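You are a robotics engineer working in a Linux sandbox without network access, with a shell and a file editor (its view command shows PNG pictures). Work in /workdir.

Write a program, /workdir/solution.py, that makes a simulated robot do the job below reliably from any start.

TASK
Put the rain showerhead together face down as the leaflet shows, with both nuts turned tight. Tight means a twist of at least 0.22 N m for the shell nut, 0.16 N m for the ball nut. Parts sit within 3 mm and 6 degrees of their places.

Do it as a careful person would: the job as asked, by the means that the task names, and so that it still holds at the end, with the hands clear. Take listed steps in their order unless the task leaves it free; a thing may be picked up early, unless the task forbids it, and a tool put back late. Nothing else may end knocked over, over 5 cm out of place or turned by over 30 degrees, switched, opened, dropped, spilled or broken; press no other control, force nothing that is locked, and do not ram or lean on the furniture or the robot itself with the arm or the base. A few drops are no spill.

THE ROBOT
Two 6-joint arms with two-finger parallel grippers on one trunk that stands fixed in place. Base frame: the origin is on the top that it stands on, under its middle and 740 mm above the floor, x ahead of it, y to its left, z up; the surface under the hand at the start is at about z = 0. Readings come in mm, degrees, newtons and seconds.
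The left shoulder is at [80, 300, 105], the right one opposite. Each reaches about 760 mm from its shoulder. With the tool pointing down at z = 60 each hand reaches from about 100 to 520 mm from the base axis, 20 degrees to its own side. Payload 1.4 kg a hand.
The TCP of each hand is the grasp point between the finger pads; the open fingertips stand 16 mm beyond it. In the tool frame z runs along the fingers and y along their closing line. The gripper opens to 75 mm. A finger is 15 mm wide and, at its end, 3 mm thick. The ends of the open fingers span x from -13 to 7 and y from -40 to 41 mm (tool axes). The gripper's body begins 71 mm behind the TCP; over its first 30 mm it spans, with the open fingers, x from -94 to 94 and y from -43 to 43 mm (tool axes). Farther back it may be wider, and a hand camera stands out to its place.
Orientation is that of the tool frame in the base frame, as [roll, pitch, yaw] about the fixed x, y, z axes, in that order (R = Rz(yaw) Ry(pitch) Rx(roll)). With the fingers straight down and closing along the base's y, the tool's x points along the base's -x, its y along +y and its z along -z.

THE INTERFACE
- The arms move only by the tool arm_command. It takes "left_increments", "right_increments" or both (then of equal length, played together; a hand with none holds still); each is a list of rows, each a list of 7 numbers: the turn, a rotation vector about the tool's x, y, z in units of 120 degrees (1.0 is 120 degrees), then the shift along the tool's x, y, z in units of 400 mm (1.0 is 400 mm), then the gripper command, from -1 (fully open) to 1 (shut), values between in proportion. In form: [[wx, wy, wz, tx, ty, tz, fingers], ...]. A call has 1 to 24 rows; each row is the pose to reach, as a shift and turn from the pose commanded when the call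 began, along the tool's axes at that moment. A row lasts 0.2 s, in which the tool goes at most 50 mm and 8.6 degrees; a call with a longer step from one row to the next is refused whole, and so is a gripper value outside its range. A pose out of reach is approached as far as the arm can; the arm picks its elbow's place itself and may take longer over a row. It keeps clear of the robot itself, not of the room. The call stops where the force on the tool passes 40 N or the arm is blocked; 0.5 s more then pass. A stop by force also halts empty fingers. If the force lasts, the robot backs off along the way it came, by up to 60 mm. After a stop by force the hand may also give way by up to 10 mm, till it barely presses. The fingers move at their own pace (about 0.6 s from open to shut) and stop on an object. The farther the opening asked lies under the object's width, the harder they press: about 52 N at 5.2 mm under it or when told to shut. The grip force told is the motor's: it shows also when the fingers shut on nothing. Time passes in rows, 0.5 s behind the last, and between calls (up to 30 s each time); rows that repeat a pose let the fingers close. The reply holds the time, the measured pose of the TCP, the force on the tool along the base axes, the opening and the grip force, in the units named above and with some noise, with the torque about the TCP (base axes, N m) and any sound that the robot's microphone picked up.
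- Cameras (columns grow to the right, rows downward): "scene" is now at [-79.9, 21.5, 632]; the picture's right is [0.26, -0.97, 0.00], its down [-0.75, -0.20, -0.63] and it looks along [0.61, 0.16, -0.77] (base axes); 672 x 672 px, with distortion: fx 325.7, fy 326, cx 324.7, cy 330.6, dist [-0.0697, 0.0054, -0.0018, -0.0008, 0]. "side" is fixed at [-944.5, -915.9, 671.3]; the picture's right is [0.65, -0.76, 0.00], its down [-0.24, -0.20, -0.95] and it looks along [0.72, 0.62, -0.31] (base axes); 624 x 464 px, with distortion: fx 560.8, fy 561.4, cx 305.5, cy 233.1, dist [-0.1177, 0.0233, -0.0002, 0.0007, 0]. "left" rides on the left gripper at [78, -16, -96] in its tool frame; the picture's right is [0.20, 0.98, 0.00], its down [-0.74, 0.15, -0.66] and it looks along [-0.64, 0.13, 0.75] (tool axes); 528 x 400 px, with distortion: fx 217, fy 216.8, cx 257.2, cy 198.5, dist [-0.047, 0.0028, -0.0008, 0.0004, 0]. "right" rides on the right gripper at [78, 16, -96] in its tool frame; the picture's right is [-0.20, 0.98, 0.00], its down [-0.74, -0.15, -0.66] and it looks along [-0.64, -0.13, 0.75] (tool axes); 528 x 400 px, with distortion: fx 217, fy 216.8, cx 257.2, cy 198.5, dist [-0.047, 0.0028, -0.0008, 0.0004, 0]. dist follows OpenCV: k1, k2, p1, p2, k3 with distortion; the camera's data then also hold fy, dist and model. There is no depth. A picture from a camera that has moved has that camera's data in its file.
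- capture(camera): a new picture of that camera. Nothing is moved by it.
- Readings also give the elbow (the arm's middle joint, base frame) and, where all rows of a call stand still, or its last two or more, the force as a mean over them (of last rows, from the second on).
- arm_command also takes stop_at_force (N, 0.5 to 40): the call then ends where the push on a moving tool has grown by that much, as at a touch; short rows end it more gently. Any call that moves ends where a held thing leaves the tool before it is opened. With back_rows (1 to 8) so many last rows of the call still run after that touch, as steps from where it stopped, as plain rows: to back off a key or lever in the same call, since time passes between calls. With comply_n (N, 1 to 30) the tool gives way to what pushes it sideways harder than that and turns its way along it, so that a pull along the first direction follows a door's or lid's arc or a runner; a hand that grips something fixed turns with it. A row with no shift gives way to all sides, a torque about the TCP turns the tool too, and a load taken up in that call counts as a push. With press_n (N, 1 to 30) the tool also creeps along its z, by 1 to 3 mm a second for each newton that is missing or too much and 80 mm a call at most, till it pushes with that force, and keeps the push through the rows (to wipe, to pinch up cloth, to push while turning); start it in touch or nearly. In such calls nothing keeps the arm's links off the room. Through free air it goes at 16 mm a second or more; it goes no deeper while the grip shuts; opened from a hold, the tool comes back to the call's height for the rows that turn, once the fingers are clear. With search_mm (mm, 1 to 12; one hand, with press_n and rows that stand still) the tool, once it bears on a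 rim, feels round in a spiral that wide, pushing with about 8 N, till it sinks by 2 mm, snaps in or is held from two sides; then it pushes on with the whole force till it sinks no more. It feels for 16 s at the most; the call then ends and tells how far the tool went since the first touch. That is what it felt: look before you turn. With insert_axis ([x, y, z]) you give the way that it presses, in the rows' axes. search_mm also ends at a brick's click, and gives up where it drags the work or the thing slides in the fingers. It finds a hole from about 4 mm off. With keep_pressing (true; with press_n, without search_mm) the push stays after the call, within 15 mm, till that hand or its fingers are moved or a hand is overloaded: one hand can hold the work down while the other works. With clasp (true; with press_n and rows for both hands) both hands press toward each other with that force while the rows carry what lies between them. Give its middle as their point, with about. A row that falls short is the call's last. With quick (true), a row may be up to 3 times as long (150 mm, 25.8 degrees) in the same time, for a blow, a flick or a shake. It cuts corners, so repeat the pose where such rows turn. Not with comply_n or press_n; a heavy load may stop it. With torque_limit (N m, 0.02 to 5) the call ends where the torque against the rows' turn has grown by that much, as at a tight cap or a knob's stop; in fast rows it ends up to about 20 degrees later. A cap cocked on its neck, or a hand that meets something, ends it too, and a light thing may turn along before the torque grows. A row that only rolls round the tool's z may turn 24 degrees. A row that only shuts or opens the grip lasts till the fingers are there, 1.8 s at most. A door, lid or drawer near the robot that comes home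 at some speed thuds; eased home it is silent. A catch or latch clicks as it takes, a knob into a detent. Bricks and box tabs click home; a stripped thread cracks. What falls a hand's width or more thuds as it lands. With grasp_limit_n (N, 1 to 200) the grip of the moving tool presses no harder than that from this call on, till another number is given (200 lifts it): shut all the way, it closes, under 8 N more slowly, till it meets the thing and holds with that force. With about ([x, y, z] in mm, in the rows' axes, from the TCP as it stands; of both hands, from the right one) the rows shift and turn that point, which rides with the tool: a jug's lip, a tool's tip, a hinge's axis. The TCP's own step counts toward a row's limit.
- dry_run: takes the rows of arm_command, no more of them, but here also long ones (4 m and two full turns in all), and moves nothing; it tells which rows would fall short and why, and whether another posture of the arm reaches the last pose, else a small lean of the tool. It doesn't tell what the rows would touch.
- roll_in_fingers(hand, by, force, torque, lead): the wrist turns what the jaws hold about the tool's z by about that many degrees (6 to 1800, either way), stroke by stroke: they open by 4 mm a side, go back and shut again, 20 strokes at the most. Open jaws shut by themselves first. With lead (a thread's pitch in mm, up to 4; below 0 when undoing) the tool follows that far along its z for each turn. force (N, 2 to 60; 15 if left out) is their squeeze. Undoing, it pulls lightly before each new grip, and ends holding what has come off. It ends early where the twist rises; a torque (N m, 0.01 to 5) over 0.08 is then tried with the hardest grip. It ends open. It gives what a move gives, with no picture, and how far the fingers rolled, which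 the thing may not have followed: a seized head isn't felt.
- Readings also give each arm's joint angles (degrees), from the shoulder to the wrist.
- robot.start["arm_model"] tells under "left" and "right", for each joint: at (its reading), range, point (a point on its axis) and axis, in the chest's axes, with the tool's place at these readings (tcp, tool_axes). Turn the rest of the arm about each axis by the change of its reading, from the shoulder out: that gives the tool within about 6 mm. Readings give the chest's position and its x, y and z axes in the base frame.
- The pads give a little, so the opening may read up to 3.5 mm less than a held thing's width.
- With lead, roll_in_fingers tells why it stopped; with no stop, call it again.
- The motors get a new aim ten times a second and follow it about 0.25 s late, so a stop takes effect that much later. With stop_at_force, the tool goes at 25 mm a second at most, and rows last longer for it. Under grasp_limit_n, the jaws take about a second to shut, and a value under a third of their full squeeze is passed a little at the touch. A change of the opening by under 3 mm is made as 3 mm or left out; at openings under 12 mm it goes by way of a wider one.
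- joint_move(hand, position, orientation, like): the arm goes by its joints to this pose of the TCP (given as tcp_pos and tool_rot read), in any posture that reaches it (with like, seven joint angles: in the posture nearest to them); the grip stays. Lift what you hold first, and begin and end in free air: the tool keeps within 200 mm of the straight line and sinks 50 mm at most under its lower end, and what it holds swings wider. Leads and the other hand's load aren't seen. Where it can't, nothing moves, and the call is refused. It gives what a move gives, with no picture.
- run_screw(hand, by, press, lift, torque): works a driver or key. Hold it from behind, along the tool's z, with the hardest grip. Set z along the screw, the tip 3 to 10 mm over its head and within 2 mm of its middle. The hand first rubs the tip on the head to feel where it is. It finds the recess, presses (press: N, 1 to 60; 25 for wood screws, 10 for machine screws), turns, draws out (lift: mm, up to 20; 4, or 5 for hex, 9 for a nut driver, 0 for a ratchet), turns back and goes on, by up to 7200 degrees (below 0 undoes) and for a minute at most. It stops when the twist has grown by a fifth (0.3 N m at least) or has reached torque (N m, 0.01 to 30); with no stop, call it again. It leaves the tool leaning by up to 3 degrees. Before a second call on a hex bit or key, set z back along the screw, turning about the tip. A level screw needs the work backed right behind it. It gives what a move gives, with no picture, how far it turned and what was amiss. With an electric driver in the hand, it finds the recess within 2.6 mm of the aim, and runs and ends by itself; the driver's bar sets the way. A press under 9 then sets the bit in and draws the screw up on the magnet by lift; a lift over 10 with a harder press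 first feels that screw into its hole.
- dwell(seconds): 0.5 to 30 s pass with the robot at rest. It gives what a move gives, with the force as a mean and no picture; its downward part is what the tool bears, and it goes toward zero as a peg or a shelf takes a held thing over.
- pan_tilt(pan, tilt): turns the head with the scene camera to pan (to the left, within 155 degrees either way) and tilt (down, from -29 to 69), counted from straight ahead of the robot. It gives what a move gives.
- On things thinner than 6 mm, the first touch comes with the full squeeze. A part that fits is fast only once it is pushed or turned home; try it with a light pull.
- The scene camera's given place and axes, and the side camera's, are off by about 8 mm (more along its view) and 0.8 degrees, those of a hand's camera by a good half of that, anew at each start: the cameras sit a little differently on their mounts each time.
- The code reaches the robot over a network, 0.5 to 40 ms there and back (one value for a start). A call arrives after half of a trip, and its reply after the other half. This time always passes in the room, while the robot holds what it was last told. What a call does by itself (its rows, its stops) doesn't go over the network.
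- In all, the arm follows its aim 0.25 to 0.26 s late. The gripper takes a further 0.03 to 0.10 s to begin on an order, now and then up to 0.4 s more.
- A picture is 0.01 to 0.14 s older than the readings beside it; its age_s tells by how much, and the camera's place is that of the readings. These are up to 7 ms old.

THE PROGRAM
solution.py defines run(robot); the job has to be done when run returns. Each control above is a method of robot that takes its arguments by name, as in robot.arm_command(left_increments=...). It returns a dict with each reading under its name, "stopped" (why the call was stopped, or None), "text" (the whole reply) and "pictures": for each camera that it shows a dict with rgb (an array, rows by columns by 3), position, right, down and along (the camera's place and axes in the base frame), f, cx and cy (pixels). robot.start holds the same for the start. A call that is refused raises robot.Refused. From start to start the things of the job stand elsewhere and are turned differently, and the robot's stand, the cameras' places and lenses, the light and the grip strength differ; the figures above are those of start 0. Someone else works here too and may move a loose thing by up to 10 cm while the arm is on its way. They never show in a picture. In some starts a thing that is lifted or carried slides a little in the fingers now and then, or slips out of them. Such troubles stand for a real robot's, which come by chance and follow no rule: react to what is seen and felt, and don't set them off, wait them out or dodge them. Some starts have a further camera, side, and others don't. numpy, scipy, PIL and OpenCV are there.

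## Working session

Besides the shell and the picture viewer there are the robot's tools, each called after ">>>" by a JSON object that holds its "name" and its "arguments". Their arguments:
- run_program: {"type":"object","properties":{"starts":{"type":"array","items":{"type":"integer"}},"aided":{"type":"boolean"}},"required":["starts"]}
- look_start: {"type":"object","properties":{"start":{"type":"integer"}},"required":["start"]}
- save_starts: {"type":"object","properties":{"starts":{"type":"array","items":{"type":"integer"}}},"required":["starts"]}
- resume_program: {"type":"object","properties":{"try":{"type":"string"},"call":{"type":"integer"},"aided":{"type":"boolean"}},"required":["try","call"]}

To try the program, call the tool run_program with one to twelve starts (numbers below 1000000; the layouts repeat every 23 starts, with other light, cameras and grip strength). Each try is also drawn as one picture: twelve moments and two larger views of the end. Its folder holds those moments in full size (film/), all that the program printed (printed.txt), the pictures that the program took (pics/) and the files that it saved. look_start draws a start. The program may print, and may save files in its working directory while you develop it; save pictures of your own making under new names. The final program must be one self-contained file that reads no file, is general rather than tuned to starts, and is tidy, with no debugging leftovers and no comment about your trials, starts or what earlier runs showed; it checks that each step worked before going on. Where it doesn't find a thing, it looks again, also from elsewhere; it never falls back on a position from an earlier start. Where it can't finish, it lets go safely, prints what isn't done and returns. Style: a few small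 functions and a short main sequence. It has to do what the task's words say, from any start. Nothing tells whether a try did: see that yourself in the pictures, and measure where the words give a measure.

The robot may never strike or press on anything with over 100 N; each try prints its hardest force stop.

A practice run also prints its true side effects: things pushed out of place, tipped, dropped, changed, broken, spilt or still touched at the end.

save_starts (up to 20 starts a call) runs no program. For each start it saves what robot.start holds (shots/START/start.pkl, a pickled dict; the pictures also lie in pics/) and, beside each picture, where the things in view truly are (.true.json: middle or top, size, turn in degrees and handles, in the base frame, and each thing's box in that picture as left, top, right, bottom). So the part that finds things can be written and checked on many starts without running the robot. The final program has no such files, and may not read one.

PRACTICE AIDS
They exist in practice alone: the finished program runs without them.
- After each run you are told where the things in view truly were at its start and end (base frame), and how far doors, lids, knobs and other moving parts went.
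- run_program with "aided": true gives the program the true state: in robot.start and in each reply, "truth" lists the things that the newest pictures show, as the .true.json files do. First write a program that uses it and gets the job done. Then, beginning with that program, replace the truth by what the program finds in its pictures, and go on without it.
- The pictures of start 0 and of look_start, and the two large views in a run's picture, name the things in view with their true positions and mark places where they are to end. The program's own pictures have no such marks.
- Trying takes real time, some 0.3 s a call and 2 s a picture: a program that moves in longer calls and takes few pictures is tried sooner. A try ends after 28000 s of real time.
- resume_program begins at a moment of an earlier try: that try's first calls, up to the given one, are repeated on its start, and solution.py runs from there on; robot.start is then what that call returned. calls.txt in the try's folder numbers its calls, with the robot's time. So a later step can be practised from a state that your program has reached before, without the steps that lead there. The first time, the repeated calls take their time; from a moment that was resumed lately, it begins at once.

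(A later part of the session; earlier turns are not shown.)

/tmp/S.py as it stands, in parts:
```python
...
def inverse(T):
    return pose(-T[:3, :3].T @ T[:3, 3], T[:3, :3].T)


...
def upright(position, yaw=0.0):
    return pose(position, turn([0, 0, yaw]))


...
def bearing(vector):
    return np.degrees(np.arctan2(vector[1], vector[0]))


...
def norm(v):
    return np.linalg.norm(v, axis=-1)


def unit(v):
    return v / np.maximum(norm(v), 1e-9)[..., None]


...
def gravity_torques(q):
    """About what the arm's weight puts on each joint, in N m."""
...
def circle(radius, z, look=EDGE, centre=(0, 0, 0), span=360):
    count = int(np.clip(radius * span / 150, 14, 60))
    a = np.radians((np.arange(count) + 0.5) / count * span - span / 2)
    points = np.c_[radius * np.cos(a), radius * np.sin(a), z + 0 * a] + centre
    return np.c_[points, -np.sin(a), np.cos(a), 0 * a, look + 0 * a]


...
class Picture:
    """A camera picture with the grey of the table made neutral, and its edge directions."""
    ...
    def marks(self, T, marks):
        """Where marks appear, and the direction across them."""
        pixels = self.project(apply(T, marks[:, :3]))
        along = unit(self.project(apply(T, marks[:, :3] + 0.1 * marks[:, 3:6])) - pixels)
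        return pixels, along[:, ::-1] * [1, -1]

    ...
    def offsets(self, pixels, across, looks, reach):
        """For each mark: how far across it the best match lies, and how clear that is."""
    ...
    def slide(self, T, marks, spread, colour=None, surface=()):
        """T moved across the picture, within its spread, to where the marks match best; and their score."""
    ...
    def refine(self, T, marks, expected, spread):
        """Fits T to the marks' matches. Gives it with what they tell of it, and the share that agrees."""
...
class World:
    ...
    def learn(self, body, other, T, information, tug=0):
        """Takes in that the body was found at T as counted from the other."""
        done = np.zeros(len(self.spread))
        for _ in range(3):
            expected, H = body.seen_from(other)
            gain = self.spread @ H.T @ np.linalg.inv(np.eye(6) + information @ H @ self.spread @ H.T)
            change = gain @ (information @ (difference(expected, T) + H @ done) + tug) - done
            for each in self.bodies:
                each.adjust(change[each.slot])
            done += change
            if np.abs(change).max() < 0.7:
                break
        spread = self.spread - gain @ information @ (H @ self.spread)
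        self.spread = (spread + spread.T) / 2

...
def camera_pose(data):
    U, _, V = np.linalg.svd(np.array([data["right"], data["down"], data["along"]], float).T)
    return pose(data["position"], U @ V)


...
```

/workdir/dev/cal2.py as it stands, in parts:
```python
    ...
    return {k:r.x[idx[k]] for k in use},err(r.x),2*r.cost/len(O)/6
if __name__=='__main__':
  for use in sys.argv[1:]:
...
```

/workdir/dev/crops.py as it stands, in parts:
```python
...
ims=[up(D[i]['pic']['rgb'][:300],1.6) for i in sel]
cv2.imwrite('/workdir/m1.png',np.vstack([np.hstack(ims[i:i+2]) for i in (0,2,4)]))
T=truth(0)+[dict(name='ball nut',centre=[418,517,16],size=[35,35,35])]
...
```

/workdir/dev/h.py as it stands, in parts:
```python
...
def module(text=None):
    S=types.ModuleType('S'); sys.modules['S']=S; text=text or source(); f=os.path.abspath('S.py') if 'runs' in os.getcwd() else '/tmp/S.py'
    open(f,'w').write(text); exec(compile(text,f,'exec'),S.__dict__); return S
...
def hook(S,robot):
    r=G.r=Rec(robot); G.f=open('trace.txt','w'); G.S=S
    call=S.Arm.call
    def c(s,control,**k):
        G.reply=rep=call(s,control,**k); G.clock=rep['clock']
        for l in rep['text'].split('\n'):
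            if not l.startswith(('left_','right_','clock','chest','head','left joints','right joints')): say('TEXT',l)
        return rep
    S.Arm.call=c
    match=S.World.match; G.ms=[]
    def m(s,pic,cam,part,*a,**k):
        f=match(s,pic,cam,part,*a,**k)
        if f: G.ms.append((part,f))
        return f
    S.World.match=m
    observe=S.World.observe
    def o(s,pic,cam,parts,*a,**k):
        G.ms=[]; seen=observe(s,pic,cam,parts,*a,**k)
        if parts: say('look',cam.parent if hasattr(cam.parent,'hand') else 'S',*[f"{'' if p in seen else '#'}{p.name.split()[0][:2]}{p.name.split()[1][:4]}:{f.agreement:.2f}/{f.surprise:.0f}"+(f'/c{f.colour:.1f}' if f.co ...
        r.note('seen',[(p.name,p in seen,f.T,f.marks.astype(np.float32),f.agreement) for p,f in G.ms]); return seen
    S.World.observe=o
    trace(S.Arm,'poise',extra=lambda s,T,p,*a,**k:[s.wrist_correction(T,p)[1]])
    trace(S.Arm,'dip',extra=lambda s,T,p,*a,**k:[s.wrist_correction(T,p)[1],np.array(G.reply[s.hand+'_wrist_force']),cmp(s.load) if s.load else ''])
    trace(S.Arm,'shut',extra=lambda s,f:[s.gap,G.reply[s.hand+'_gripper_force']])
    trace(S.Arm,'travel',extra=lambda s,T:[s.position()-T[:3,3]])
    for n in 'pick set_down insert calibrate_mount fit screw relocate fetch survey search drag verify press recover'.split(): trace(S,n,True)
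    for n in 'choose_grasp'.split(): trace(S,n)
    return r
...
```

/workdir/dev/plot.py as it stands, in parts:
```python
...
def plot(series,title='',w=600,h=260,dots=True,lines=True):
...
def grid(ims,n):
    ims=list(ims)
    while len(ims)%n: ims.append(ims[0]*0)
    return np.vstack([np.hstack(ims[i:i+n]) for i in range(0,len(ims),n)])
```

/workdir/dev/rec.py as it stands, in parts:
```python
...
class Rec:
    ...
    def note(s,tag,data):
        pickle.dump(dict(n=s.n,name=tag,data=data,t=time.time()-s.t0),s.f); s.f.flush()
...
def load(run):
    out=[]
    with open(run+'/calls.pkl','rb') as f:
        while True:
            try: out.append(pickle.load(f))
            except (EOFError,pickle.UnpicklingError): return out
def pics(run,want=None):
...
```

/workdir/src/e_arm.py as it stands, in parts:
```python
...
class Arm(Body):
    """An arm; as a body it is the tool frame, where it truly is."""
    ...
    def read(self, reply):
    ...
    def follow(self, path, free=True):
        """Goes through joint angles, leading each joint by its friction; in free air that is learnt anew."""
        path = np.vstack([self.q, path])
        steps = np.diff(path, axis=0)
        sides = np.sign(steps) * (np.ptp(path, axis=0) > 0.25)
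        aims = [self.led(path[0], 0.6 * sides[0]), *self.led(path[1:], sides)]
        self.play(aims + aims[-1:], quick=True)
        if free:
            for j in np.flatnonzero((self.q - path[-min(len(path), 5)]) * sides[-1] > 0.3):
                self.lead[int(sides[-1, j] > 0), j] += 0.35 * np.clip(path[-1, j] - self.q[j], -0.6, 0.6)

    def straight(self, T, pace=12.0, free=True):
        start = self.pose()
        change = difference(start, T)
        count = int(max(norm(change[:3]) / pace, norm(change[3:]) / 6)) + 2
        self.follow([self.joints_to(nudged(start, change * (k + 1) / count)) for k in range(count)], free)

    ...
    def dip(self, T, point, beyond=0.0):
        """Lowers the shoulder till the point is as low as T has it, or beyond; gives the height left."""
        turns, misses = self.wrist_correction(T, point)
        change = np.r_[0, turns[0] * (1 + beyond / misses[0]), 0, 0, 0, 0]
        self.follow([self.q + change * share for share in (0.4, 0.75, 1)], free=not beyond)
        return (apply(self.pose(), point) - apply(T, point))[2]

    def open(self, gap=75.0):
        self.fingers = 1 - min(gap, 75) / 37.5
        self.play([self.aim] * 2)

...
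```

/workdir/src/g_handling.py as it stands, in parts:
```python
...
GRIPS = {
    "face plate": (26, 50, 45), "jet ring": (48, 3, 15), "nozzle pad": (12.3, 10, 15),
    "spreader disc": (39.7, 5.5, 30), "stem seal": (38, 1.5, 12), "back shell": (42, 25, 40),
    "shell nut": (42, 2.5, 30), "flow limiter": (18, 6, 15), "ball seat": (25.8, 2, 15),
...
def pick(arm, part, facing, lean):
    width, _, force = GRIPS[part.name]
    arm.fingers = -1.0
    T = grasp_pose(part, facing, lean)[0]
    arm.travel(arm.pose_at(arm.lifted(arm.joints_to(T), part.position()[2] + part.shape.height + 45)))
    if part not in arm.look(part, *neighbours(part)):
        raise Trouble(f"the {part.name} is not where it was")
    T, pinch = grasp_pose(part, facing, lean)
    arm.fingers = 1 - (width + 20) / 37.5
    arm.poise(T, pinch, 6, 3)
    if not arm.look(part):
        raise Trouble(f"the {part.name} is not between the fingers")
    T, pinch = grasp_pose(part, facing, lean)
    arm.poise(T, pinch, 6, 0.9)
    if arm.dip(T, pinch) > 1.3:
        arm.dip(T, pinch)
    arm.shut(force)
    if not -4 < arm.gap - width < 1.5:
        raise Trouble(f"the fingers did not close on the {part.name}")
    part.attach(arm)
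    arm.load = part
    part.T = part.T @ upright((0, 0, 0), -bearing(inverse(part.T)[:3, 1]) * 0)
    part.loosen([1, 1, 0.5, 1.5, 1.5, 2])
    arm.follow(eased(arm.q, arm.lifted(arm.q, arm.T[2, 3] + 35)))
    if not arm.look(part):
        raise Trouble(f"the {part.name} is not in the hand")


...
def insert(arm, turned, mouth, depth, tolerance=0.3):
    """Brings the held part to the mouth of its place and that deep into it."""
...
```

View /workdir/runs/013_start13/film.png

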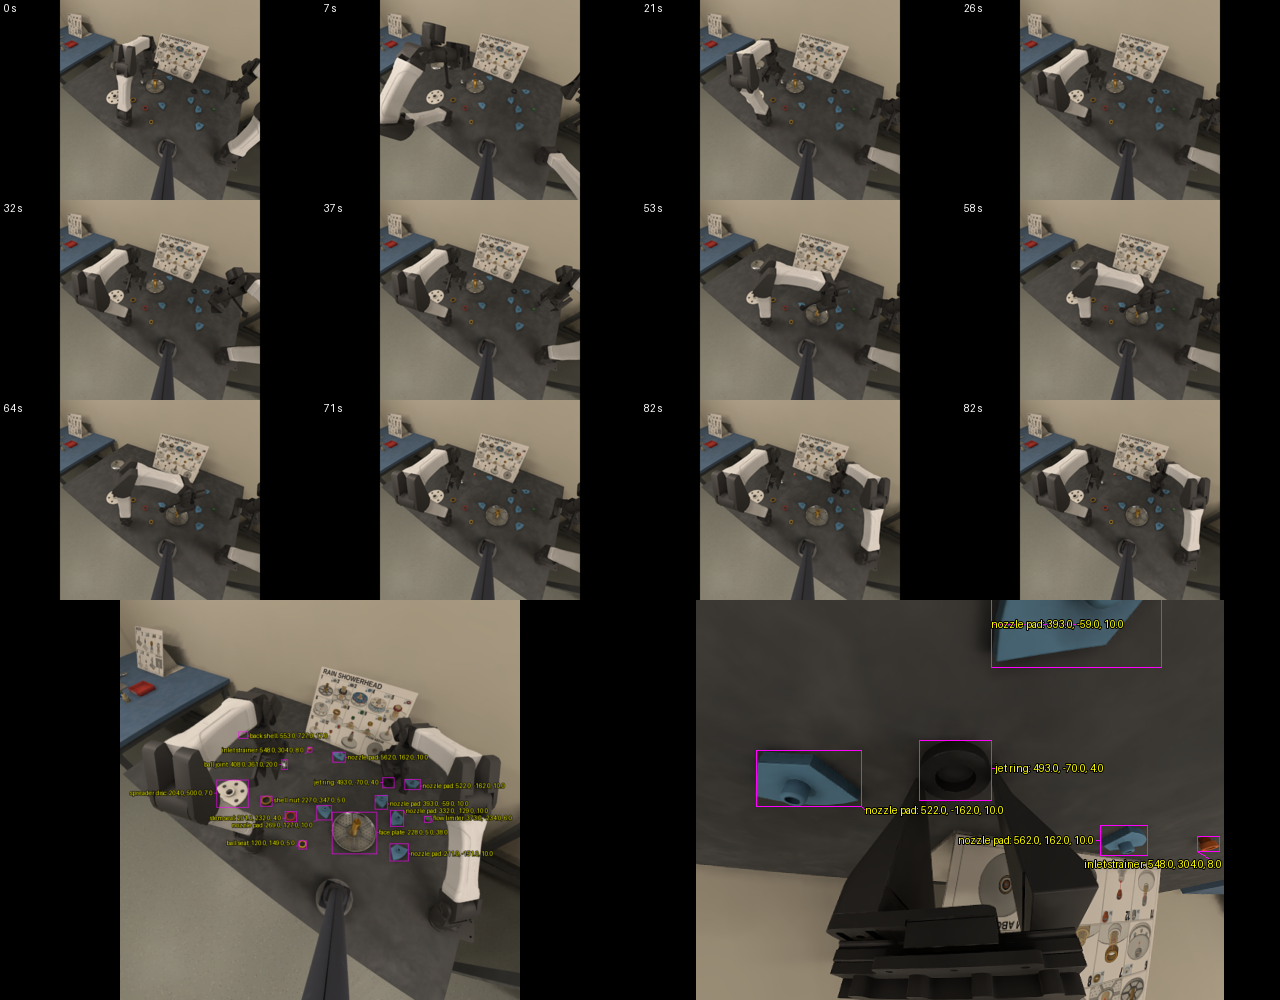

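```bash
cd /workdir && python - <<'E'
import re
s=open('src/e_arm.py').read()
old=s[s.index("        if free:\n            for j in np.flatnonzero"):s.index("    def straight(")]
new='''        if free:
            trail, moved = self.aim - self.q, self.q - path[-min(len(path), 5)]
            self.lead += 0.5 * (trail - self.lead) * [moved < -0.3, moved > 0.3]
            self.lead = np.array([np.minimum(self.lead[0], trail + 0.25), np.maximum(self.lead[1], trail - 0.25)])

'''
s=s.replace(old,new); open('src/e_arm.py','w').write(s)
s=open('src/g_handling.py').read()
s=s.replace("    part.T = part.T @ upright((0, 0, 0), -bearing(inverse(part.T)[:3, 1]) * 0)\n","")
s=s.replace("""    if arm.dip(T, pinch) > 1.3:
        arm.dip(T, pinch)
""","""    for _ in range(3):
        if arm.dip(T, pinch) < 1.3:
            break
""").replace("-4 < arm.gap - width","-7 < arm.gap - width").replace('(48, 3, 15)','(48, 3, 6)').replace('(38, 1.5, 12)','(38, 1.5, 6)')
open('src/g_handling.py','w').write(s)
s=open('dev/h.py').read()
s=s.replace("    match=S.World.match;","""    follow=S.Arm.follow
    def fo(s,path,free=True,**k):
        q0,a0=s.q,s.aim; res=follow(s,path,free,**k)
        r.note('move',dict(hand=s.hand,q0=q0,a0=a0,path=np.array(path),aim=s.aim,q=s.q,free=free,load=s.load and s.load.name)); return res
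    S.Arm.follow=fo
    match=S.World.match;""")
open('dev/h.py','w').write(s)
E
cat > dev/last.sh <<'E'
#!/bin/bash
# usage: last.sh [start] -> newest run folder
ls -d /workdir/runs/*_start${1:-*} | sort | tail -1
E
chmod +x dev/last.sh
```

```text
(no output)
```

>>> {"name": "run_program", "arguments": {"starts": [13], "aided": true}}

```text
start 13: the program crashed; ended at 216 s after 156 calls; force stops 0; side effects: none; picture: runs/014_start13/film.png
truly, at the start (base frame, mm): face plate middle [418.0, 245.0, 38.0], turned -14.0 degrees; nozzle pad middle [269.0, 127.0, 10.0], turned 145.0 degrees; nozzle pad middle [332.0, -129.0, 10.0], turned 88.0 degrees; nozzle pad middle [211.0, -151.0, 10.0], turned -127.0 degrees; nozzle pad middle [562.0, 162.0, 10.0], turned 153.0 degrees; nozzle pad middle [393.0, -59.0, 10.0], turned -95.0 degrees; nozzle pad middle [522.0, -162.0, 10.0], turned 8.0 degrees; jet ring middle [492.0, -71.0, 4.0], turned 59.0 degrees; spreader disc middle [204.0, 500.0, 7.0], turned 125.0 degrees; stem seal middle [201.0, 232.0, 4.0], turned 120.0 degrees; back shell middle [553.0, 727.0, 17.0], turned 141.0 degrees; flow limiter middle [373.0, -234.0, 6.0], turned -136.0 degrees; ball seat middle [120.0, 149.0, 5.0], turned -25.0 degrees; ball joint middle [408.0, 361.0, 20.0], turned 119.0 degrees; inlet strainer middle [548.0, 304.0, 8.0], turned -42.0 degrees; shell nut middle [227.0, 347.0, 5.0], turned 40.0 degrees
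truly, at the end (base frame, mm): face plate middle [229.0, -1.0, 38.0], turned -68.0 degrees; nozzle pad middle [211.0, 46.0, 13.0], turned 112.0 degrees; nozzle pad middle [179.0, 7.0, 13.0], turned 171.0 degrees; nozzle pad middle [199.0, -40.0, 13.0], turned -129.0 degrees; nozzle pad middle [562.0, 162.0, 10.0], turned 153.0 degrees; nozzle pad middle [393.0, -59.0, 10.0], turned -95.0 degrees; nozzle pad middle [522.0, -162.0, 10.0], turned 8.0 degrees; jet ring middle [229.0, 0.0, 7.0], turned 89.0 degrees; spreader disc middle [204.0, 500.0, 7.0], turned 125.0 degrees; stem seal middle [201.0, 232.0, 4.0], turned 120.0 degrees; back shell middle [553.0, 727.0, 17.0], turned 141.0 degrees; flow limiter middle [373.0, -234.0, 6.0], turned -136.0 degrees; ball seat middle [120.0, 149.0, 5.0], turned -25.0 degrees; inlet strainer middle [548.0, 304.0, 8.0], turned -42.0 degrees; shell nut middle [227.0, 347.0, 5.0], turned 40.0 degrees; ball nut middle [548.0, 569.0, 16.0], turned 2.0 degrees
Traceback (most recent call last):
  File "/workdir/dev/x3.py", line 27, in run
    for p in P('nozzle pad'): free.remove(fit(w,p,(48,0,13),10,(48,0,3),free))
                                          ~~~^^^^^^^^^^^^^^^^^^^^^^^^^^^^^^^^
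  File "/workdir/dev/x3.py", line 7, in fit
    S.pick(arm,part,facing,lean); say(cmp(part),'held',part.T[:3,3])
    ~~~~~~^^^^^^^^^^^^^^^^^^^^^^
  File "/workdir/dev/h.py", line 30, in w
    try: r=fn(*a,**k)
           ~~^^^^^^^^
  File "/workdir/runs/014_start13/S.py", line 904, in pick
    raise Trouble(f"the {part.name} is not where it was")
S.Trouble: the nozzle pad is not where it was
```

```bash
cd /workdir && tail -n +34 $(dev/last.sh)/trace.txt | cut -c1-200
```

```text
  38   51  shut L 45 = None [1] 25.40 43.80
  40   52  look L faplat:0.78/0
  40   52 >set_down L [230.   0.   0.] -60.46
  41   56  travel L [229.4   1.9  97.1] = None [1] [-1.4  4.  -5.9]
  43   59  poise L [229.4   1.9  67.1] [15.4 -0.6 65.3] 6 5 = None [2] [ 3.6 -0.5  0.8]
  44   61  dip L [229.4   1.9  67.1] [15.4 -0.6 65.3] 2 = 2.57 [1] [ 2.7 -0.7  0.7] [-0.5  2.1 -1.7] face plate: est [230.5   0.5  40.6] tilt 0.5 true [230   1  40] y-68 t1
  47   63  look L faplat:0.82/2
  47   63 face plate: est [230.3   0.2  38. ] tilt 0.0 true [229   1  38] y-68 t0
  47   63 CHECKPOINT 47 
  48   66 travel L [249.3 316.6 140. ] = None [1] [-0.  -1.3  3.5]
  48   66 choose_grasp R jet_ring (15,0,25,35,45) . = (1.29,27.97,15) [0]
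  48   66 >pick R jet_ring 27.97 15
  49   70  travel R [489.1 -71.8  52.8] = None [1] [0.1 1.1 4.5]
  50   70  look R jering:0.70/0 nopad:0.84/1
  51   72  poise R [489.2 -72.1  20. ] [ 1.2  0.  16. ] 6 3 = None [1] [ 7.1 -0.8  0.6]
  52   72  look R jering:0.71/2
  53   74  poise R [489.2 -72.1  20. ] [ 1.2  0.  16. ] 6 0.90 = None [1] [ 7.1 -0.5  0.4]
  54   75  dip R [489.2 -72.1  20. ] [ 1.2  0.  16. ] = 2.36 [1] [ 2.5 -0.5  0.5] [-3.7 -2.1  1. ] 
  55   77  dip R [489.2 -72.1  20. ] [ 1.2  0.  16. ] = 0.77 [1] [ 0.8 -0.4  0.5] [-1.9 -1.3  2.1] 
  56   79  shut R 6 = None [1] 45.10 4.50
  58   80  look R jering:0.76/9
  58   80 jet ring: est [493.9 -69.1  31.6] tilt 0.7 true [492 -71  33] y59 t0 held [ 0.8 -0.1 22.8]
  59   84 travel R [226.9  -3.5 118.2] = None [1] [ 0.4  0.5 -7.7]
  60   87 travel L [204.2 148.  110.6] = None [1] [2.6 1.  3.1]
  61   87 look R faplat:0.78/1 jering:0.78/2
  61   87 >insert R 150 [ 0.  0. 76.] 8
  62   89  poise R [226.   -3.6  98.8] [ 0.3 -0.2 23.4] 4 3 = None [1] [ 2.4  0.4 -1.2]
  63   89  look R faplat:0.75/0 jering:0.77/1
  64   89  look L faplat:0.60/4 jering:0.69/19
  69   98  poise R [226.3  -3.1  98. ] [ 0.9 -0.  22.5] 4 0.30 = None [5] [ 3.8 -0.2 -0.2]
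  70   99  dip R [226.3  -3.1  98. ] [ 0.9 -0.  22.5] 10 = -9.15 [1] [-9.3  0.7 -0.5] [-1.7 -2.4 -0.2] jet ring: est [230.   -0.2  71. ] tilt 1.8 true [229   1  73] y83 t6
  70   99 face plate: est [229.6   0.5  38. ] tilt 0.0 true [229   1  38] y-68 t0
  71  101 jet ring: est [229.1  -0.7  14. ] tilt 0.2 true [229   0  17] y84 t7
  72  101 look L faplat:0.52/2 jering:0.64/9
  73  103 dip R [226.4  -3.3  25.1] [ 0.9 -0.  22.6] 6 = -0.10 [1] [-0.1  0.6  0. ] [-2.9 -3.9  3.4] jet ring: est [230.    0.8   7.1] tilt 1.1 true [229  -1  12] y84 t7
  74  103 look L faplat:0.52/1 jering:0.60/9
  75  104 jet ring: est [230.6   1.8   6.7] tilt 1.1 true [229   0   7] y89 t0
  77  106 look R faplat:0.64/5 jering:0.54/4
  78  106 look L faplat:0.58/1 jering:0.52/20
  78  106 DONE jet ring: est [230.    1.3   6.7] tilt 2.5 true [229   0   7] y89 t0 [-0.7  0.9  2.5] face plate: est [229.5   0.2  38. ] tilt 0.0 true [229   0  38] y-68 t0
  79  108 CHECKPOINT 79 jet ring
  80  110 travel R [ 249.3 -316.6  140. ] = None [1] [-1.9 -0.4  2.1]
  80  110 choose_grasp L nozzle_pad (15,0,25,35,45) . = (2.63,-39.77,15) [0]
  80  110 >pick L nozzle_pad -39.77 15
  81  113  travel L [266.8 127.4  59.3] = None [1] [ 3.  -1.1  5.3]
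  82  113  look L nopad:0.88/4 faplat:0.76/2 nopad:0.93/0
  83  115  poise L [267.1 127.7  27. ] [ 1.2  0.  16. ] 6 3 = None [1] [ 7.5 -0.2  0.1]
  84  115  look L nopad:0.81/1
  84  115  poise L [267.1 127.7  27. ] [ 1.2  0.  16. ] 6 0.90 = None [0] [7.6 0.5 0.1]
  85  116  dip L [267.1 127.7  27. ] [ 1.2  0.  16. ] = 1.89 [1] [1.9 1.  0.1] [-1.3  1.8  0.9] 
  86  118  dip L [267.1 127.7  27. ] [ 1.2  0.  16. ] = 1.43 [1] [1.4 0.9 0.1] [-1.8  1.3  1.3] 
  87  120  dip L [267.1 127.7  27. ] [ 1.2  0.  16. ] = 1.15 [1] [1.1 1.1 0.1] [-1.2  0.9  0.7] 
  88  122  shut L 15 = None [1] 11.40 11.50
  90  123  look L nopad:0.63/9
  90  123 nozzle pad: est [271.  122.9  39.5] tilt 3.8 true [270 126  40] y145 t0 held [ 3.8 -1.9 27. ]
  91  125 travel L [210.4  46.5  60.2] = None [1] [-0.5  1.1 -0.2]
  92  130 travel R [ 195.8 -187.6   72.8] = None [1] [-0.5 -1.   0.9]
  93  130 look L faplat:0.79/2 nopad:0.67/5
  93  130 >insert L 180 [48.  0. 13.] 10
  94  131  poise L [210.2  46.3  40.1] [ 3.5 -2.1 26.9] 4 3 = None [1] [4.4 0.7 0.3]
  95  131  look L faplat:0.80/1 nopad:0.71/1
  96  131  look R faplat:0.47/4 nopad:0.86/1 jering:0.67/3
  97  133  poise L [210.   46.6  40.4] [ 3.5 -1.9 27.2] 4 0.30 = None [1] [3.7 0.2 0.3]
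  98  135  dip L [210.   46.6  40.4] [ 3.5 -1.9 27.2] 12 = -3.07 [1] [-3.3  0.3  0.3] [-3.5  7.4  4.5] nozzle pad: est [211.   44.7  19.7] tilt 1.4 true [211  48  21] y114 t7
  98  135 face plate: est [228.8  -0.4  38. ] tilt 0.0 true [229   0  38] y-68 t0
  99  136 dip L [210.   46.6  30.4] [ 3.5 -1.9 27.2] 6 = 6.79 [1] [ 7.2 -4.   0.6] [-4.8  7.9  8.3] nozzle pad: est [210.7  45.6  19.6] tilt 2.0 true [211  48  22] y115 t8
 100  136 look R faplat:0.49/2 nopad:0.73/1
 101  138 nozzle pad: est [210.9  45.6  19.9] tilt 2.0 true [211  47  17] y116 t14
 103  139 look L faplat:0.82/1 nopad:0.79/8
 104  139 look R faplat:0.56/1 nopad:0.64/3
 104  139 DONE nozzle pad: est [211.   43.1  18. ] tilt 5.9 true [211  46  18] y116 t13 [-47.9   0.    8.3] face plate: est [228.8  -0.4  38. ] tilt 0.0 true [229   0  38] y-68 t0
 105  141 CHECKPOINT 105 nozzle pad
 106  144 travel L [249.3 316.6 140. ] = None [1] [-0.2  0.8  1.2]
 106  144 choose_grasp R nozzle_pad (15,0,25,35,45) . = (7.21,-12.98,15) [0]
 106  144 >pick R nozzle_pad -12.98 15
 107  149  travel R [ 328.  -129.5   65.2] = None [1] [-0.3  0.3 -0.8]
 108  149  look R nopad:0.88/3 nopad:0.84/1
 109  151  poise R [ 328.9 -129.4   26.8] [ 1.2  0.  16. ] 6 3 = None [1] [ 6.3 -0.2  0.8]
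 110  151  look R nopad:0.83/1
 110  151  poise R [ 328.8 -129.3   26.8] [ 1.2  0.  16. ] 6 0.90 = None [0] [ 6.5 -0.7  0.6]
 111  152  dip R [ 328.8 -129.3   26.8] [ 1.2  0.  16. ] = 0.53 [1] [0.5 0.5 0.5] [-3.  -1.   1.3] 
 112  155  shut R 15 = None [1] 11.20 13.50
 114  156  look R nopad:0.48/15
 114  156 nozzle pad: est [ 335.2 -130.3   43. ] tilt 3.3 true [ 333 -127   43] y88 t0 held [ 1.7 -2.6 27.1]
 115  160 travel R [178.9   1.7  59.8] = None [1] [ 2.6 -1.3 -0.9]
 116  165 travel L [195.7 186.6  72.8] = None [1] [-1.2  2.   0.6]
 117  165 look R faplat:0.67/2 nopad:0.52/2
 117  165 >insert R 240 [48.  0. 13.] 10
 118  166  poise R [179.1   1.3  40. ] [ 1.3 -2.6 27.3] 4 3 = None [1] [ 4.7  0.6 -0.8]
 119  166  look R faplat:0.67/1 nopad:0.45/1 jering:0.50/3
 120  166  look L faplat:0.46/3 nopad:0.71/5 nopad:0.46/3 jering:0.71/7
 120  166  poise R [179.3   1.8  39.3] [ 1.8 -2.6 26.5] 4 0.30 = None [0] [ 5.5 -0.1 -0.3]
 121  168  dip R [179.3   1.8  39.3] [ 1.8 -2.6 26.5] 12 = -7.72 [1] [-8.2  2.1 -0.3] [-1.8 -1.6  2.7] nozzle pad: est [181.5   6.   15.1] tilt 1.1 true [178   5  16] y174 t7
 121  168 face plate: est [228.7  -0.5  38. ] tilt 0.0 true [229   0  38] y-68 t0
 122  170 dip R [179.3   1.8  29.3] [ 1.8 -2.6 26.5] 6 = 1.75 [1] [ 1.9 -0.7 -0.5] [-2.3 -3.8  4.6] nozzle pad: est [181.6   6.2  14.6] tilt 1.2 true [178   5  16] y174 t7
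 123  170 look L faplat:0.42/2 nopad:0.59/12
 124  171 nozzle pad: est [181.4   5.9  15.7] tilt 1.8 true [179   7  12] y171 t0
 126  173 look R faplat:0.65/2 nopad:0.85/4
 127  173 look L faplat:0.47/2 nopad:0.69/18
 127  173 DONE nozzle pad: est [180.2   7.4  12.7] tilt 1.2 true [179   7  13] y171 t0 [-25.3 -41.9   2.9] face plate: est [228.7  -0.5  38. ] tilt 0.0 true [229  -1  38] y-68 t0
 128  175 CHECKPOINT 128 nozzle pad
 129  179 travel L [249.3 316.6 140. ] = None [1] [ 1.2 -1.1 -1.1]
 129  179 choose_grasp R nozzle_pad (15,0,25,35,45) . = (2.70,44.57,15) [0]
 129  179 >pick R nozzle_pad 44.57 15
 130  182  travel R [ 209.3 -152.2   65. ] = None [1] [-1.3  2.2 -0.8]
 131  182  look R nopad:0.88/1 faplat:0.79/2 fllimi:0.88/0 nopad:0.72/0
 132  183  poise R [ 210.  -152.    26.9] [ 1.2  0.  16. ] 6 3 = None [1] [ 4.5 -0.8  0.8]
 133  183  look R nopad:0.83/0
 134  185  poise R [ 210.  -152.    26.9] [ 1.2  0.  16. ] 6 0.90 = None [1] [4.6 0.  0.7]
 135  187  dip R [ 210.  -152.    26.9] [ 1.2  0.  16. ] = -0.72 [1] [-0.8  0.1  0.7] [-1.1 -1.4  0.4] 
 136  190  shut R 15 = None [1] 10.90 17.70
 138  191  look R nopad:0.45/12
 138  191 nozzle pad: est [ 209.9 -148.7   42.3] tilt 2.6 true [ 210 -151   43] y-127 t0 held [ 2.6  2.2 26.9]
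 139  193 travel R [197.  -41.9  59.8] = None [1] [-0.9 -1.5  1.1]
 140  198 travel L [195.8 186.5  72.8] = None [1] [ 0.1  1.4 -0.6]
 141  198 look R faplat:0.75/1 nopad:0.52/7
 141  198 >insert R 300 [48.  0. 13.] 10
 142  199  poise R [196.5 -41.2  39.6] [ 2.4  2.2 26.7] 4 3 = None [1] [4.8 0.2 0.5]
 143  199  look R faplat:0.69/1 nopad:0.64/5 nopad:0.63/6 nopad:0.81/2 jering:0.74/3
 144  199  look L #faplat:0.39/0 nopad:0.69/2 nopad:0.49/17 nopad:0.70/2 jering:0.66/7
 145  201  poise R [196.1 -41.   39.8] [ 2.4  2.  26.9] 4 0.30 = None [1] [4.9 0.3 0.1]
 146  203  dip R [196.1 -41.   39.8] [ 2.4  2.  26.9] 12 = -3.99 [1] [-4.3  1.8 -0.6] [-4.9 -6.3  4.1] nozzle pad: est [200.2 -38.3  18.7] tilt 0.8 true [199 -40  20] y-131 t6
 146  203 face plate: est [228.8  -0.6  38. ] tilt 0.0 true [229  -1  38] y-68 t0
 147  204 dip R [196.1 -41.   29.8] [ 2.4  2.  26.9] 6 = 5.75 [1] [ 6.1 -1.4 -0.8] [-5.8 -8.1  6.2] nozzle pad: est [200.2 -38.2  18.5] tilt 0.9 true [199 -40  20] y-131 t6
 148  204 look L faplat:0.44/1 nopad:0.76/3
 149  205 nozzle pad: est [200.  -38.3  18.7] tilt 1.2 true [199 -40  12] y-129 t0
 151  207 look R faplat:0.78/4 nopad:0.75/12
 152  207 look L faplat:0.48/3 nopad:0.72/1
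 152  207 DONE nozzle pad: est [200.1 -39.2  13.1] tilt 1.4 true [199 -40  13] y-129 t0 [ 25.3 -41.    3.4] face plate: est [228.9  -0.6  38. ] tilt 0.0 true [229  -1  38] y-68 t0
 153  209 CHECKPOINT 153 nozzle pad
 154  212 travel R [ 249.3 -316.6  140. ] = None [1] [-1.4  0.2  1.2]
 154  212 choose_grasp L nozzle_pad (15,0,25,35,45) . = (9.22,-0.37,15) [0]
 154  212 >pick L nozzle_pad -0.37 15
 155  216  travel L [560.6 161.4  55.8] = None [1] [ 0.7 -1.7  5.4]
 156  216  look L #nopad:0.86/54 instra:0.84/17
 156  216 !pick Trouble('the nozzle pad is not where it was')
```

```bash
cd /workdir && cat > dev/see.py <<'E'
"usage: see.py RUN n[:name] ... -> m1.png ; overlays of the fits in the pictures of these calls"
import sys; sys.path.insert(0,'/workdir/dev')
from h import *
from rec import load,pics
from plot import grid
S=module()
def crop(pic,fits,focus,size=400,pad=1.3,flip=True,dots=True):
    if focus:
        px=np.vstack([pic.marks(f[2],f[3])[0] for f in focus]); c=(px.min(0)+px.max(0))/2; z=size/(np.ptp(px,axis=0).max()*pad+10)
    else: c=pic.size/2; z=size/pic.size.max()
    s=-z if flip else z
    M=np.array([[s,0,size/2-s*c[0]],[0,s,size/2-s*c[1]]])
    im=cv2.warpAffine((255*np.clip(pic.rgb[...,::-1]/255,0,1)**.7).astype(np.uint8),M,(size,size),flags=cv2.INTER_CUBIC)
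    for f in fits if dots else []:
        for u in pic.marks(f[2],f[3])[0]@M[:,:2].T+M[:,2]: cv2.circle(im,tuple(np.int32(u*16)),14,(0,255,0) if f[1] else (0,0,255),-1,cv2.LINE_AA,4)
    return im
if __name__=='__main__':
    run=sys.argv[1]; run=run if '/' in run else sorted(glob.glob(f'/workdir/runs/*{run}' if '_' in run else f'/workdir/runs/*_start{run}'))[-1]
    opt=dict(a.split('=') for a in sys.argv[2:] if '=' in a); A=[(a+':').split(':')[:2] for a in sys.argv[2:] if '=' not in a]; N={int(a) for a,_ in A}
    P={p['n']:p for p in pics(run,lambda n,t,c:n in N)}; F={}
    for e in load(run):
        if e['name']=='seen': F.setdefault(e['n'],[]).extend(e['data'])
    ims=[]
    for n,name in A:
        p=P[int(n)]; fits=F.get(int(n),[]); pic=S.Picture(p['pic'])
        im=crop(pic,fits,[f for f in fits if name!='all' and name in f[0]],int(opt.get('size',400)),float(opt.get('pad',1.3)),p['cam']!='scene',int(opt.get('dots',1)))
        cv2.putText(im,f"{n} {p['cam']}",(3,15),0,.5,(0,255,255)); ims.append(im)
    cv2.imwrite('/workdir/m1.png',grid(ims,min(len(ims),int(opt.get('n',4)))))
E
python dev/see.py 13 110:pad 114:pad 119:pad 120 133:pad 138:pad 63 64
```

```text
(no output)
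```

View /workdir/m1.png

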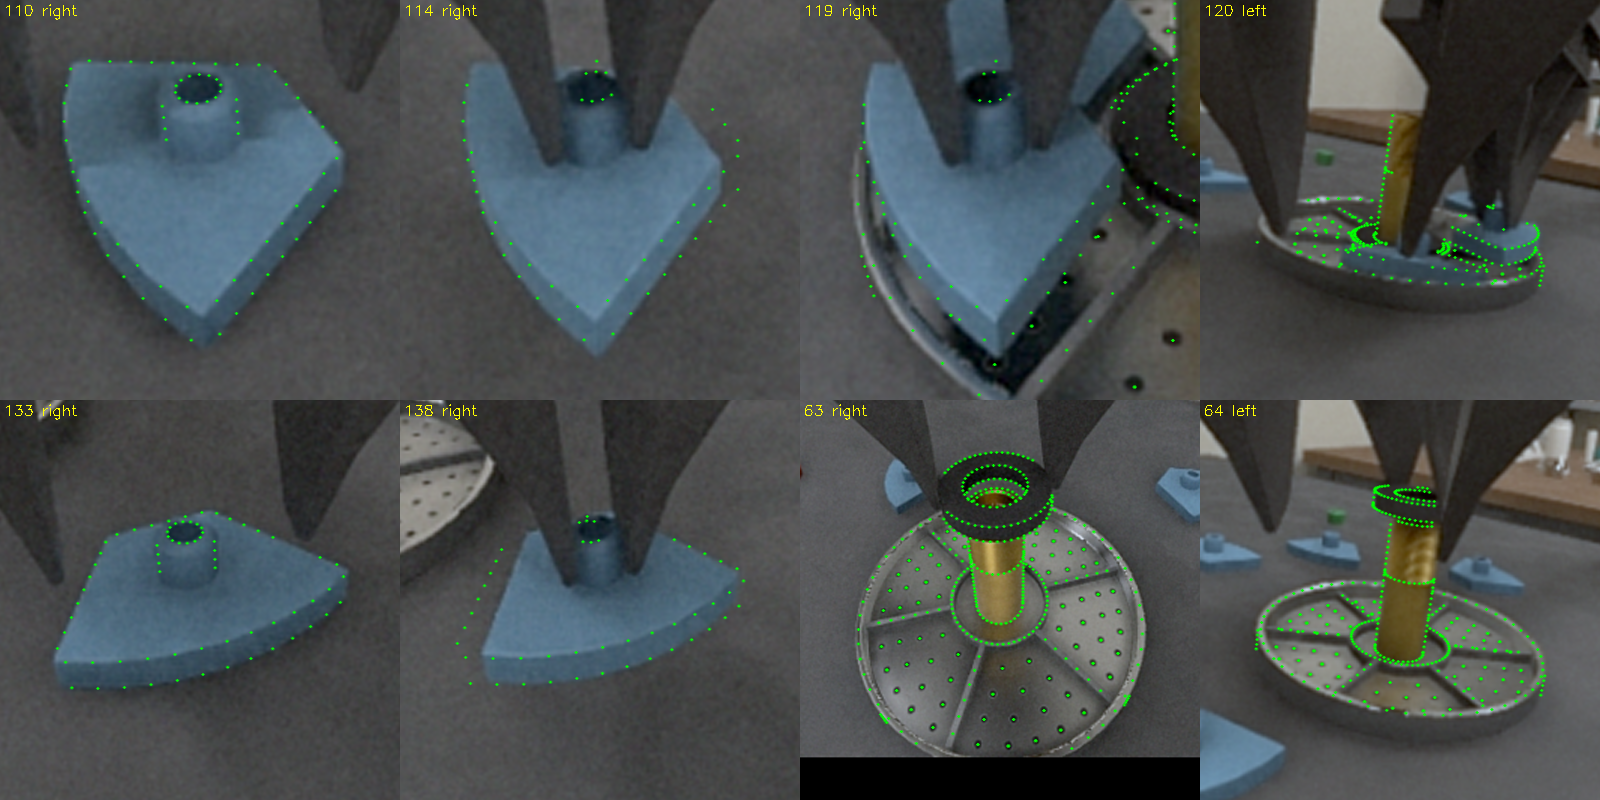

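```bash
cd /workdir && cat > dev/sq.py <<'E'
import sys; sys.path.insert(0,'/workdir/dev')
from see import *
run=sys.argv[1]; A=[a.split(':') for a in sys.argv[2:]]; N={int(a) for a,_ in A}
P={p['n']:p for p in pics(run,lambda n,t,c:n in N)}; F={e['n']:e['data'] for e in load(run) if e['name']=='seen'}
ims=[]
for n,name in A:
    p=P[int(n)]; pic=S.Picture(p['pic']); f=[f for f in F[int(n)] if name in f[0]][0]; T,marks=f[2],f[3].astype(float)
    R=S.Rotation.from_euler('xyz',p['read'][p['cam']+'_tool_rot'],degrees=True).as_matrix(); C=S.camera_pose(p['pic'])
    y=T[:3,:3].T@C[:3,:3].T@R[:,1]; y=S.unit(y*[1,1,0]); x=np.cross(y,S.UP)
    g=p['read'][p['cam']+'_finger_gap']; s0=g/S.GRIPS[f[0]][0]; res=[]
    for sy in s0+np.arange(-.02,.051,.01):
      for sx in (.98,1,1.02,1.04,1.06,1.08):
        M=np.eye(3)+(sy-1)*np.outer(y,y)+(sx-1)*np.outer(x,x); m=np.c_[marks[:,:3]@M,S.unit(marks[:,3:6]@M),marks[:,6]]
        sp=np.diag([9,9,9,9,9,9.]); T1,_=pic.slide(T,m,sp); r=pic.refine(T1,m,T,sp); r=pic.refine(r.T,m,T,sp)
        o,c=pic.offsets(*pic.marks(r.T,m),m[:,6],1.5); res.append((np.mean(c/(1+(o/.3)**2)),sy,sx,r))
    res.sort(key=lambda r:-r[0]); print(n,name,'gap',g,'F',p['read'][p['cam']+'_gripper_force'],'ratio %.3f'%s0,[f'{a:.3f} y{b:.3f} x{c:.2f} d{S.norm(r.T[:3,3]):.1f}' for a,b,c,r in res[:4]])
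    r=res[0][3]; ff=[(name,True,r.T,r.marks)]; ims.append(crop(pic,ff,ff))
cv2.imwrite('m1.png',grid(ims,4))
E
python dev/sq.py runs/014_start13 58:ring 61:ring 90:pad 114:pad 138:pad 141:pad; python - <<'E'
import sys; sys.path.insert(0,'/workdir/dev')
from rec import *; import numpy as np
for e in load('/workdir/runs/014_start13'):
    if e['name']=='seen' and e['n'] in(56,84,110,133): print(e['n'],np.linalg.norm(e['data'][0][2][:3,3]))
E
```

```text
58 ring gap 45.1 F 4.7 ratio 0.940 ['0.614 y0.980 x1.00 d140.8', '0.613 y0.970 x0.98 d139.4', '0.612 y0.990 x1.02 d142.2', '0.609 y0.980 x0.98 d140.3']
61 ring gap 45.1 F 5.0 ratio 0.940 ['0.593 y0.980 x1.00 d140.7', '0.591 y0.970 x0.98 d139.3', '0.590 y0.990 x1.02 d142.1', '0.589 y0.970 x1.00 d139.7']
90 pad gap 11.4 F 11.7 ratio 0.927 ['0.735 y0.907 x1.06 d149.3', '0.724 y0.917 x1.08 d150.8', '0.717 y0.907 x1.08 d149.9', '0.715 y0.907 x1.04 d148.5']
114 pad gap 11.2 F 13.9 ratio 0.911 ['0.681 y0.901 x1.04 d145.5', '0.678 y0.891 x1.02 d144.0', '0.678 y0.911 x1.06 d147.0', '0.674 y0.901 x1.06 d146.2']
138 pad gap 10.9 F 17.4 ratio 0.886 ['0.680 y0.876 x1.04 d144.2', '0.679 y0.866 x1.00 d141.9', '0.678 y0.866 x1.02 d142.6', '0.677 y0.886 x1.06 d145.6']
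141 pad gap 10.9 F 17.7 ratio 0.886 ['0.695 y0.876 x1.04 d143.9', '0.687 y0.866 x1.02 d142.4', '0.686 y0.876 x1.06 d144.6', '0.677 y0.866 x1.04 d143.2']
84 149.2338347720414
110 145.80442228821326
133 143.6759369084887
```

View /workdir/m1.png

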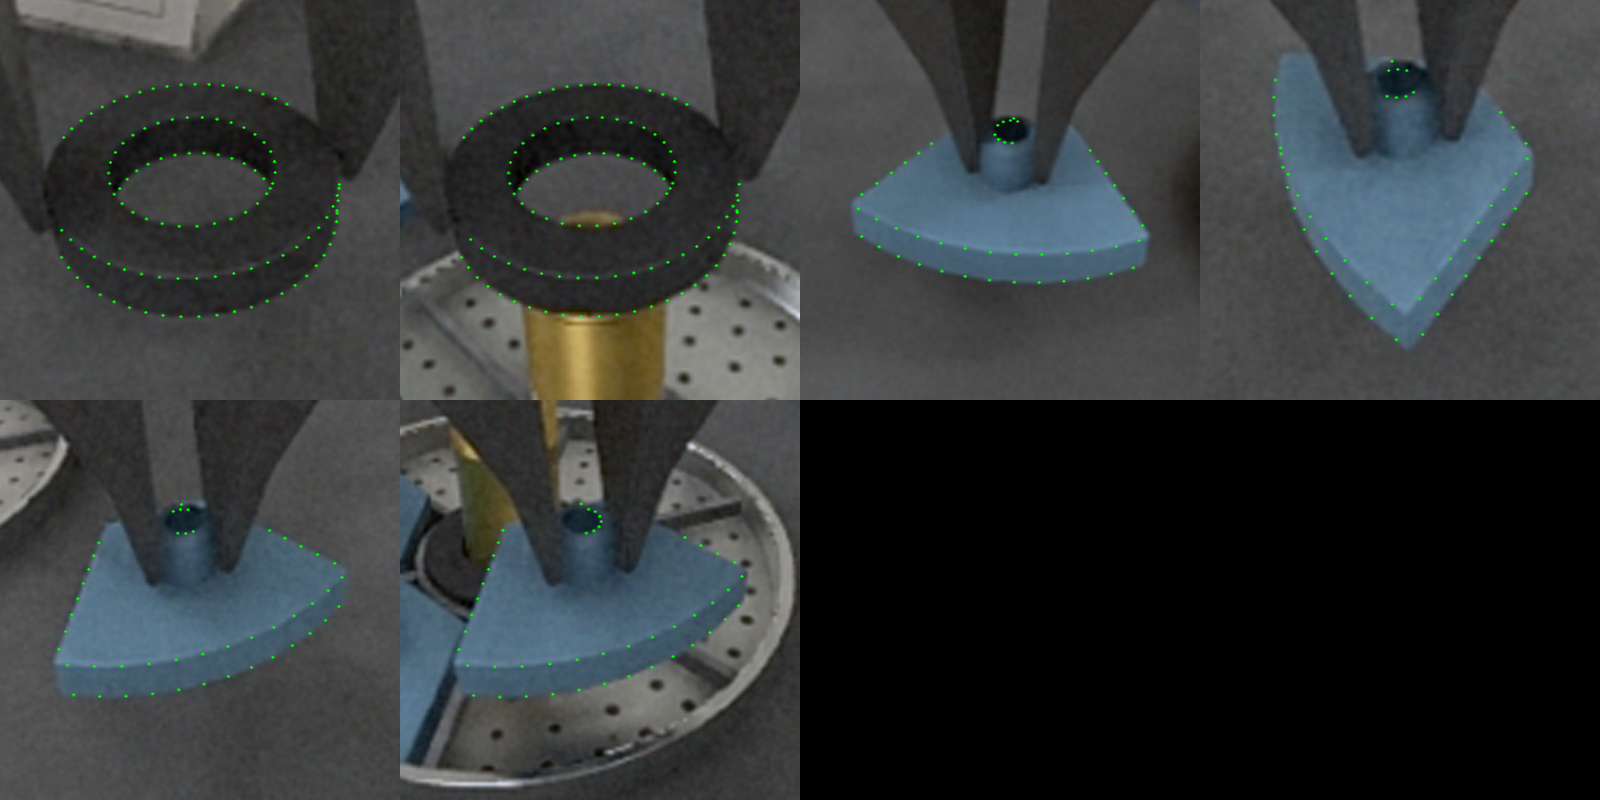

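```bash
cd /workdir && cat > dev/lead.py <<'E'
import sys; sys.path.insert(0,'/workdir/dev')
from see import *
from plot import plot
M=[e['data'] for r in sys.argv[1:] for e in load(r) if e['name']=='move' and e['data']['free'] and e['data']['load'] not in('face plate','back shell')]
ims=[]
for j in range(6):
    ser=[]
    for hand in('left','right'):
      for side in(1,-1):
        D=[]
        for m in M:
            path=np.vstack([m['q0'],m['path']]); moved=m['q']-path[-min(len(path),5)]
            if m['hand']==hand and moved[j]*side>.3 and (path[-1]-path[-2])[j]*side>0: D.append((S.gravity_torques(m['q'])[j] if j in(1,2,3) else min(abs(moved[j]),20),m['aim'][j]-m['q'][j]))
        ser.append(np.array(D).T)
    ims.append(plot(ser,f'joint {j}',520,330,lines=False))
cv2.imwrite('m1.png',grid(ims,3))
np.set_printoptions(precision=2)
for m in M:
    d=m['path'][-1]-m['q0']
    if np.abs(d).max()<2.5: print(m['hand'][0],'want',d,'got',m['q']-m['q0'],'trail',m['aim']-m['q'])
E
python dev/lead.py runs/014_start13
```

```text
l want [ 0.    0.    0.    0.   -0.49  0.  ] got [ 0.05 -0.05 -0.14  0.07 -0.31 -0.05] trail [-0.04  0.07 -0.1  -0.11 -0.71 -0.05]
l want [ 0.    0.    0.    0.21 -0.31  0.  ] got [-0.   -0.05  0.09 -0.06 -0.2  -0.  ] trail [ 0.02  0.07 -0.33  0.86 -0.72 -0.1 ]
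l want [0.   1.03 0.   0.   0.   0.  ] got [ 0.01  0.82  0.06 -0.08  0.05  0.03] trail [ 0.01  1.05 -0.3   0.05 -0.13 -0.12]
r want [ 0.    0.    0.   -0.21  0.53  0.  ] got [-0.03  0.03 -0.12 -0.03  0.49 -0.02] trail [-0.04  0.63 -0.14 -1.04  0.68 -0.02]
r want [0.   0.83 0.   0.   0.   0.  ] got [ 0.04  0.6  -0.13  0.14 -0.09 -0.06] trail [-0.11  1.28 -0.12 -0.2   0.18  0.02]
r want [0.   0.29 0.   0.   0.   0.  ] got [ 0.    0.22 -0.06  0.04  0.03  0.1 ] trail [-0.07  1.23 -0.19 -0.1   0.06 -0.14]
r want [ 0.    0.    0.   -0.19 -0.23  0.  ] got [ 0.04 -0.13  0.14 -0.21  0.03  0.03] trail [-0.11 -0.   -0.35 -0.92 -0.75 -0.13]
r want [ 0.    0.    0.   -0.12 -0.23  0.  ] got [-0.02  0.02 -0.01  0.1   0.09 -0.01] trail [-0.05 -0.15 -0.2  -1.16 -0.81 -0.08]
r want [ 0.    0.    0.   -0.18 -0.27  0.  ] got [ 0.02 -0.06  0.06 -0.21 -0.07  0.02] trail [-0.09 -0.07 -0.27 -0.92 -0.75 -0.11]
r want [ 0.    0.    0.   -0.07 -0.23  0.  ] got [-0.02  0.05 -0.07  0.11 -0.02 -0.02] trail [-0.05 -0.19 -0.14 -1.13 -0.77 -0.08]
r want [ 0.    0.    0.   -0.09 -0.23  0.  ] got [-0.12  0.03 -0.03 -0.04 -0.4  -0.02] trail [ 0.05 -0.16 -0.18 -0.99 -0.39 -0.07]
l want [0.   1.63 0.   0.   0.   0.  ] got [ 0.25  1.24 -0.01 -0.13  0.2   0.16] trail [-0.11  0.99 -0.34  0.09 -0.31 -0.11]
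l want [0.   0.41 0.   0.   0.   0.  ] got [ 0.01  0.08  0.03 -0.01 -0.    0.01] trail [ 0.13  1.12 -0.37 -0.03 -0.1   0.04]
l want [0.  0.3 0.  0.  0.  0. ] got [-0.08  0.13 -0.07  0.04 -0.03 -0.07] trail [ 0.22  1.05 -0.28 -0.08 -0.07  0.12]
l want [0.   0.   0.   0.3  0.23 0.  ] got [ 0.16  0.01  0.01  0.28  0.27 -0.22] trail [-0.04  0.07 -0.31  0.79  0.37  0.24]
r want [0.   1.16 0.   0.   0.   0.  ] got [-0.12  1.17 -0.15 -0.09 -0.02  0.11] trail [ 0.07  0.84 -0.06 -0.03  0.13  0.06]
r want [ 0.    0.    0.   -0.2   0.29  0.  ] got [ 0.04  0.   -0.07 -0.15  0.1   0.04] trail [-0.07  0.09 -0.03 -1.06  0.49 -0.01]
r want [0.  1.2 0.  0.  0.  0. ] got [-0.03  1.42 -0.01 -0.   -0.02 -0.05] trail [-0.    0.35 -0.09 -0.07 -0.11  0.09]
r want [0.   0.   0.   0.09 0.   0.  ] got [-0.16 -0.04 -0.03  0.09  0.04  0.23] trail [ 0.21  0.17 -0.19  0.76  0.01 -0.05]
```

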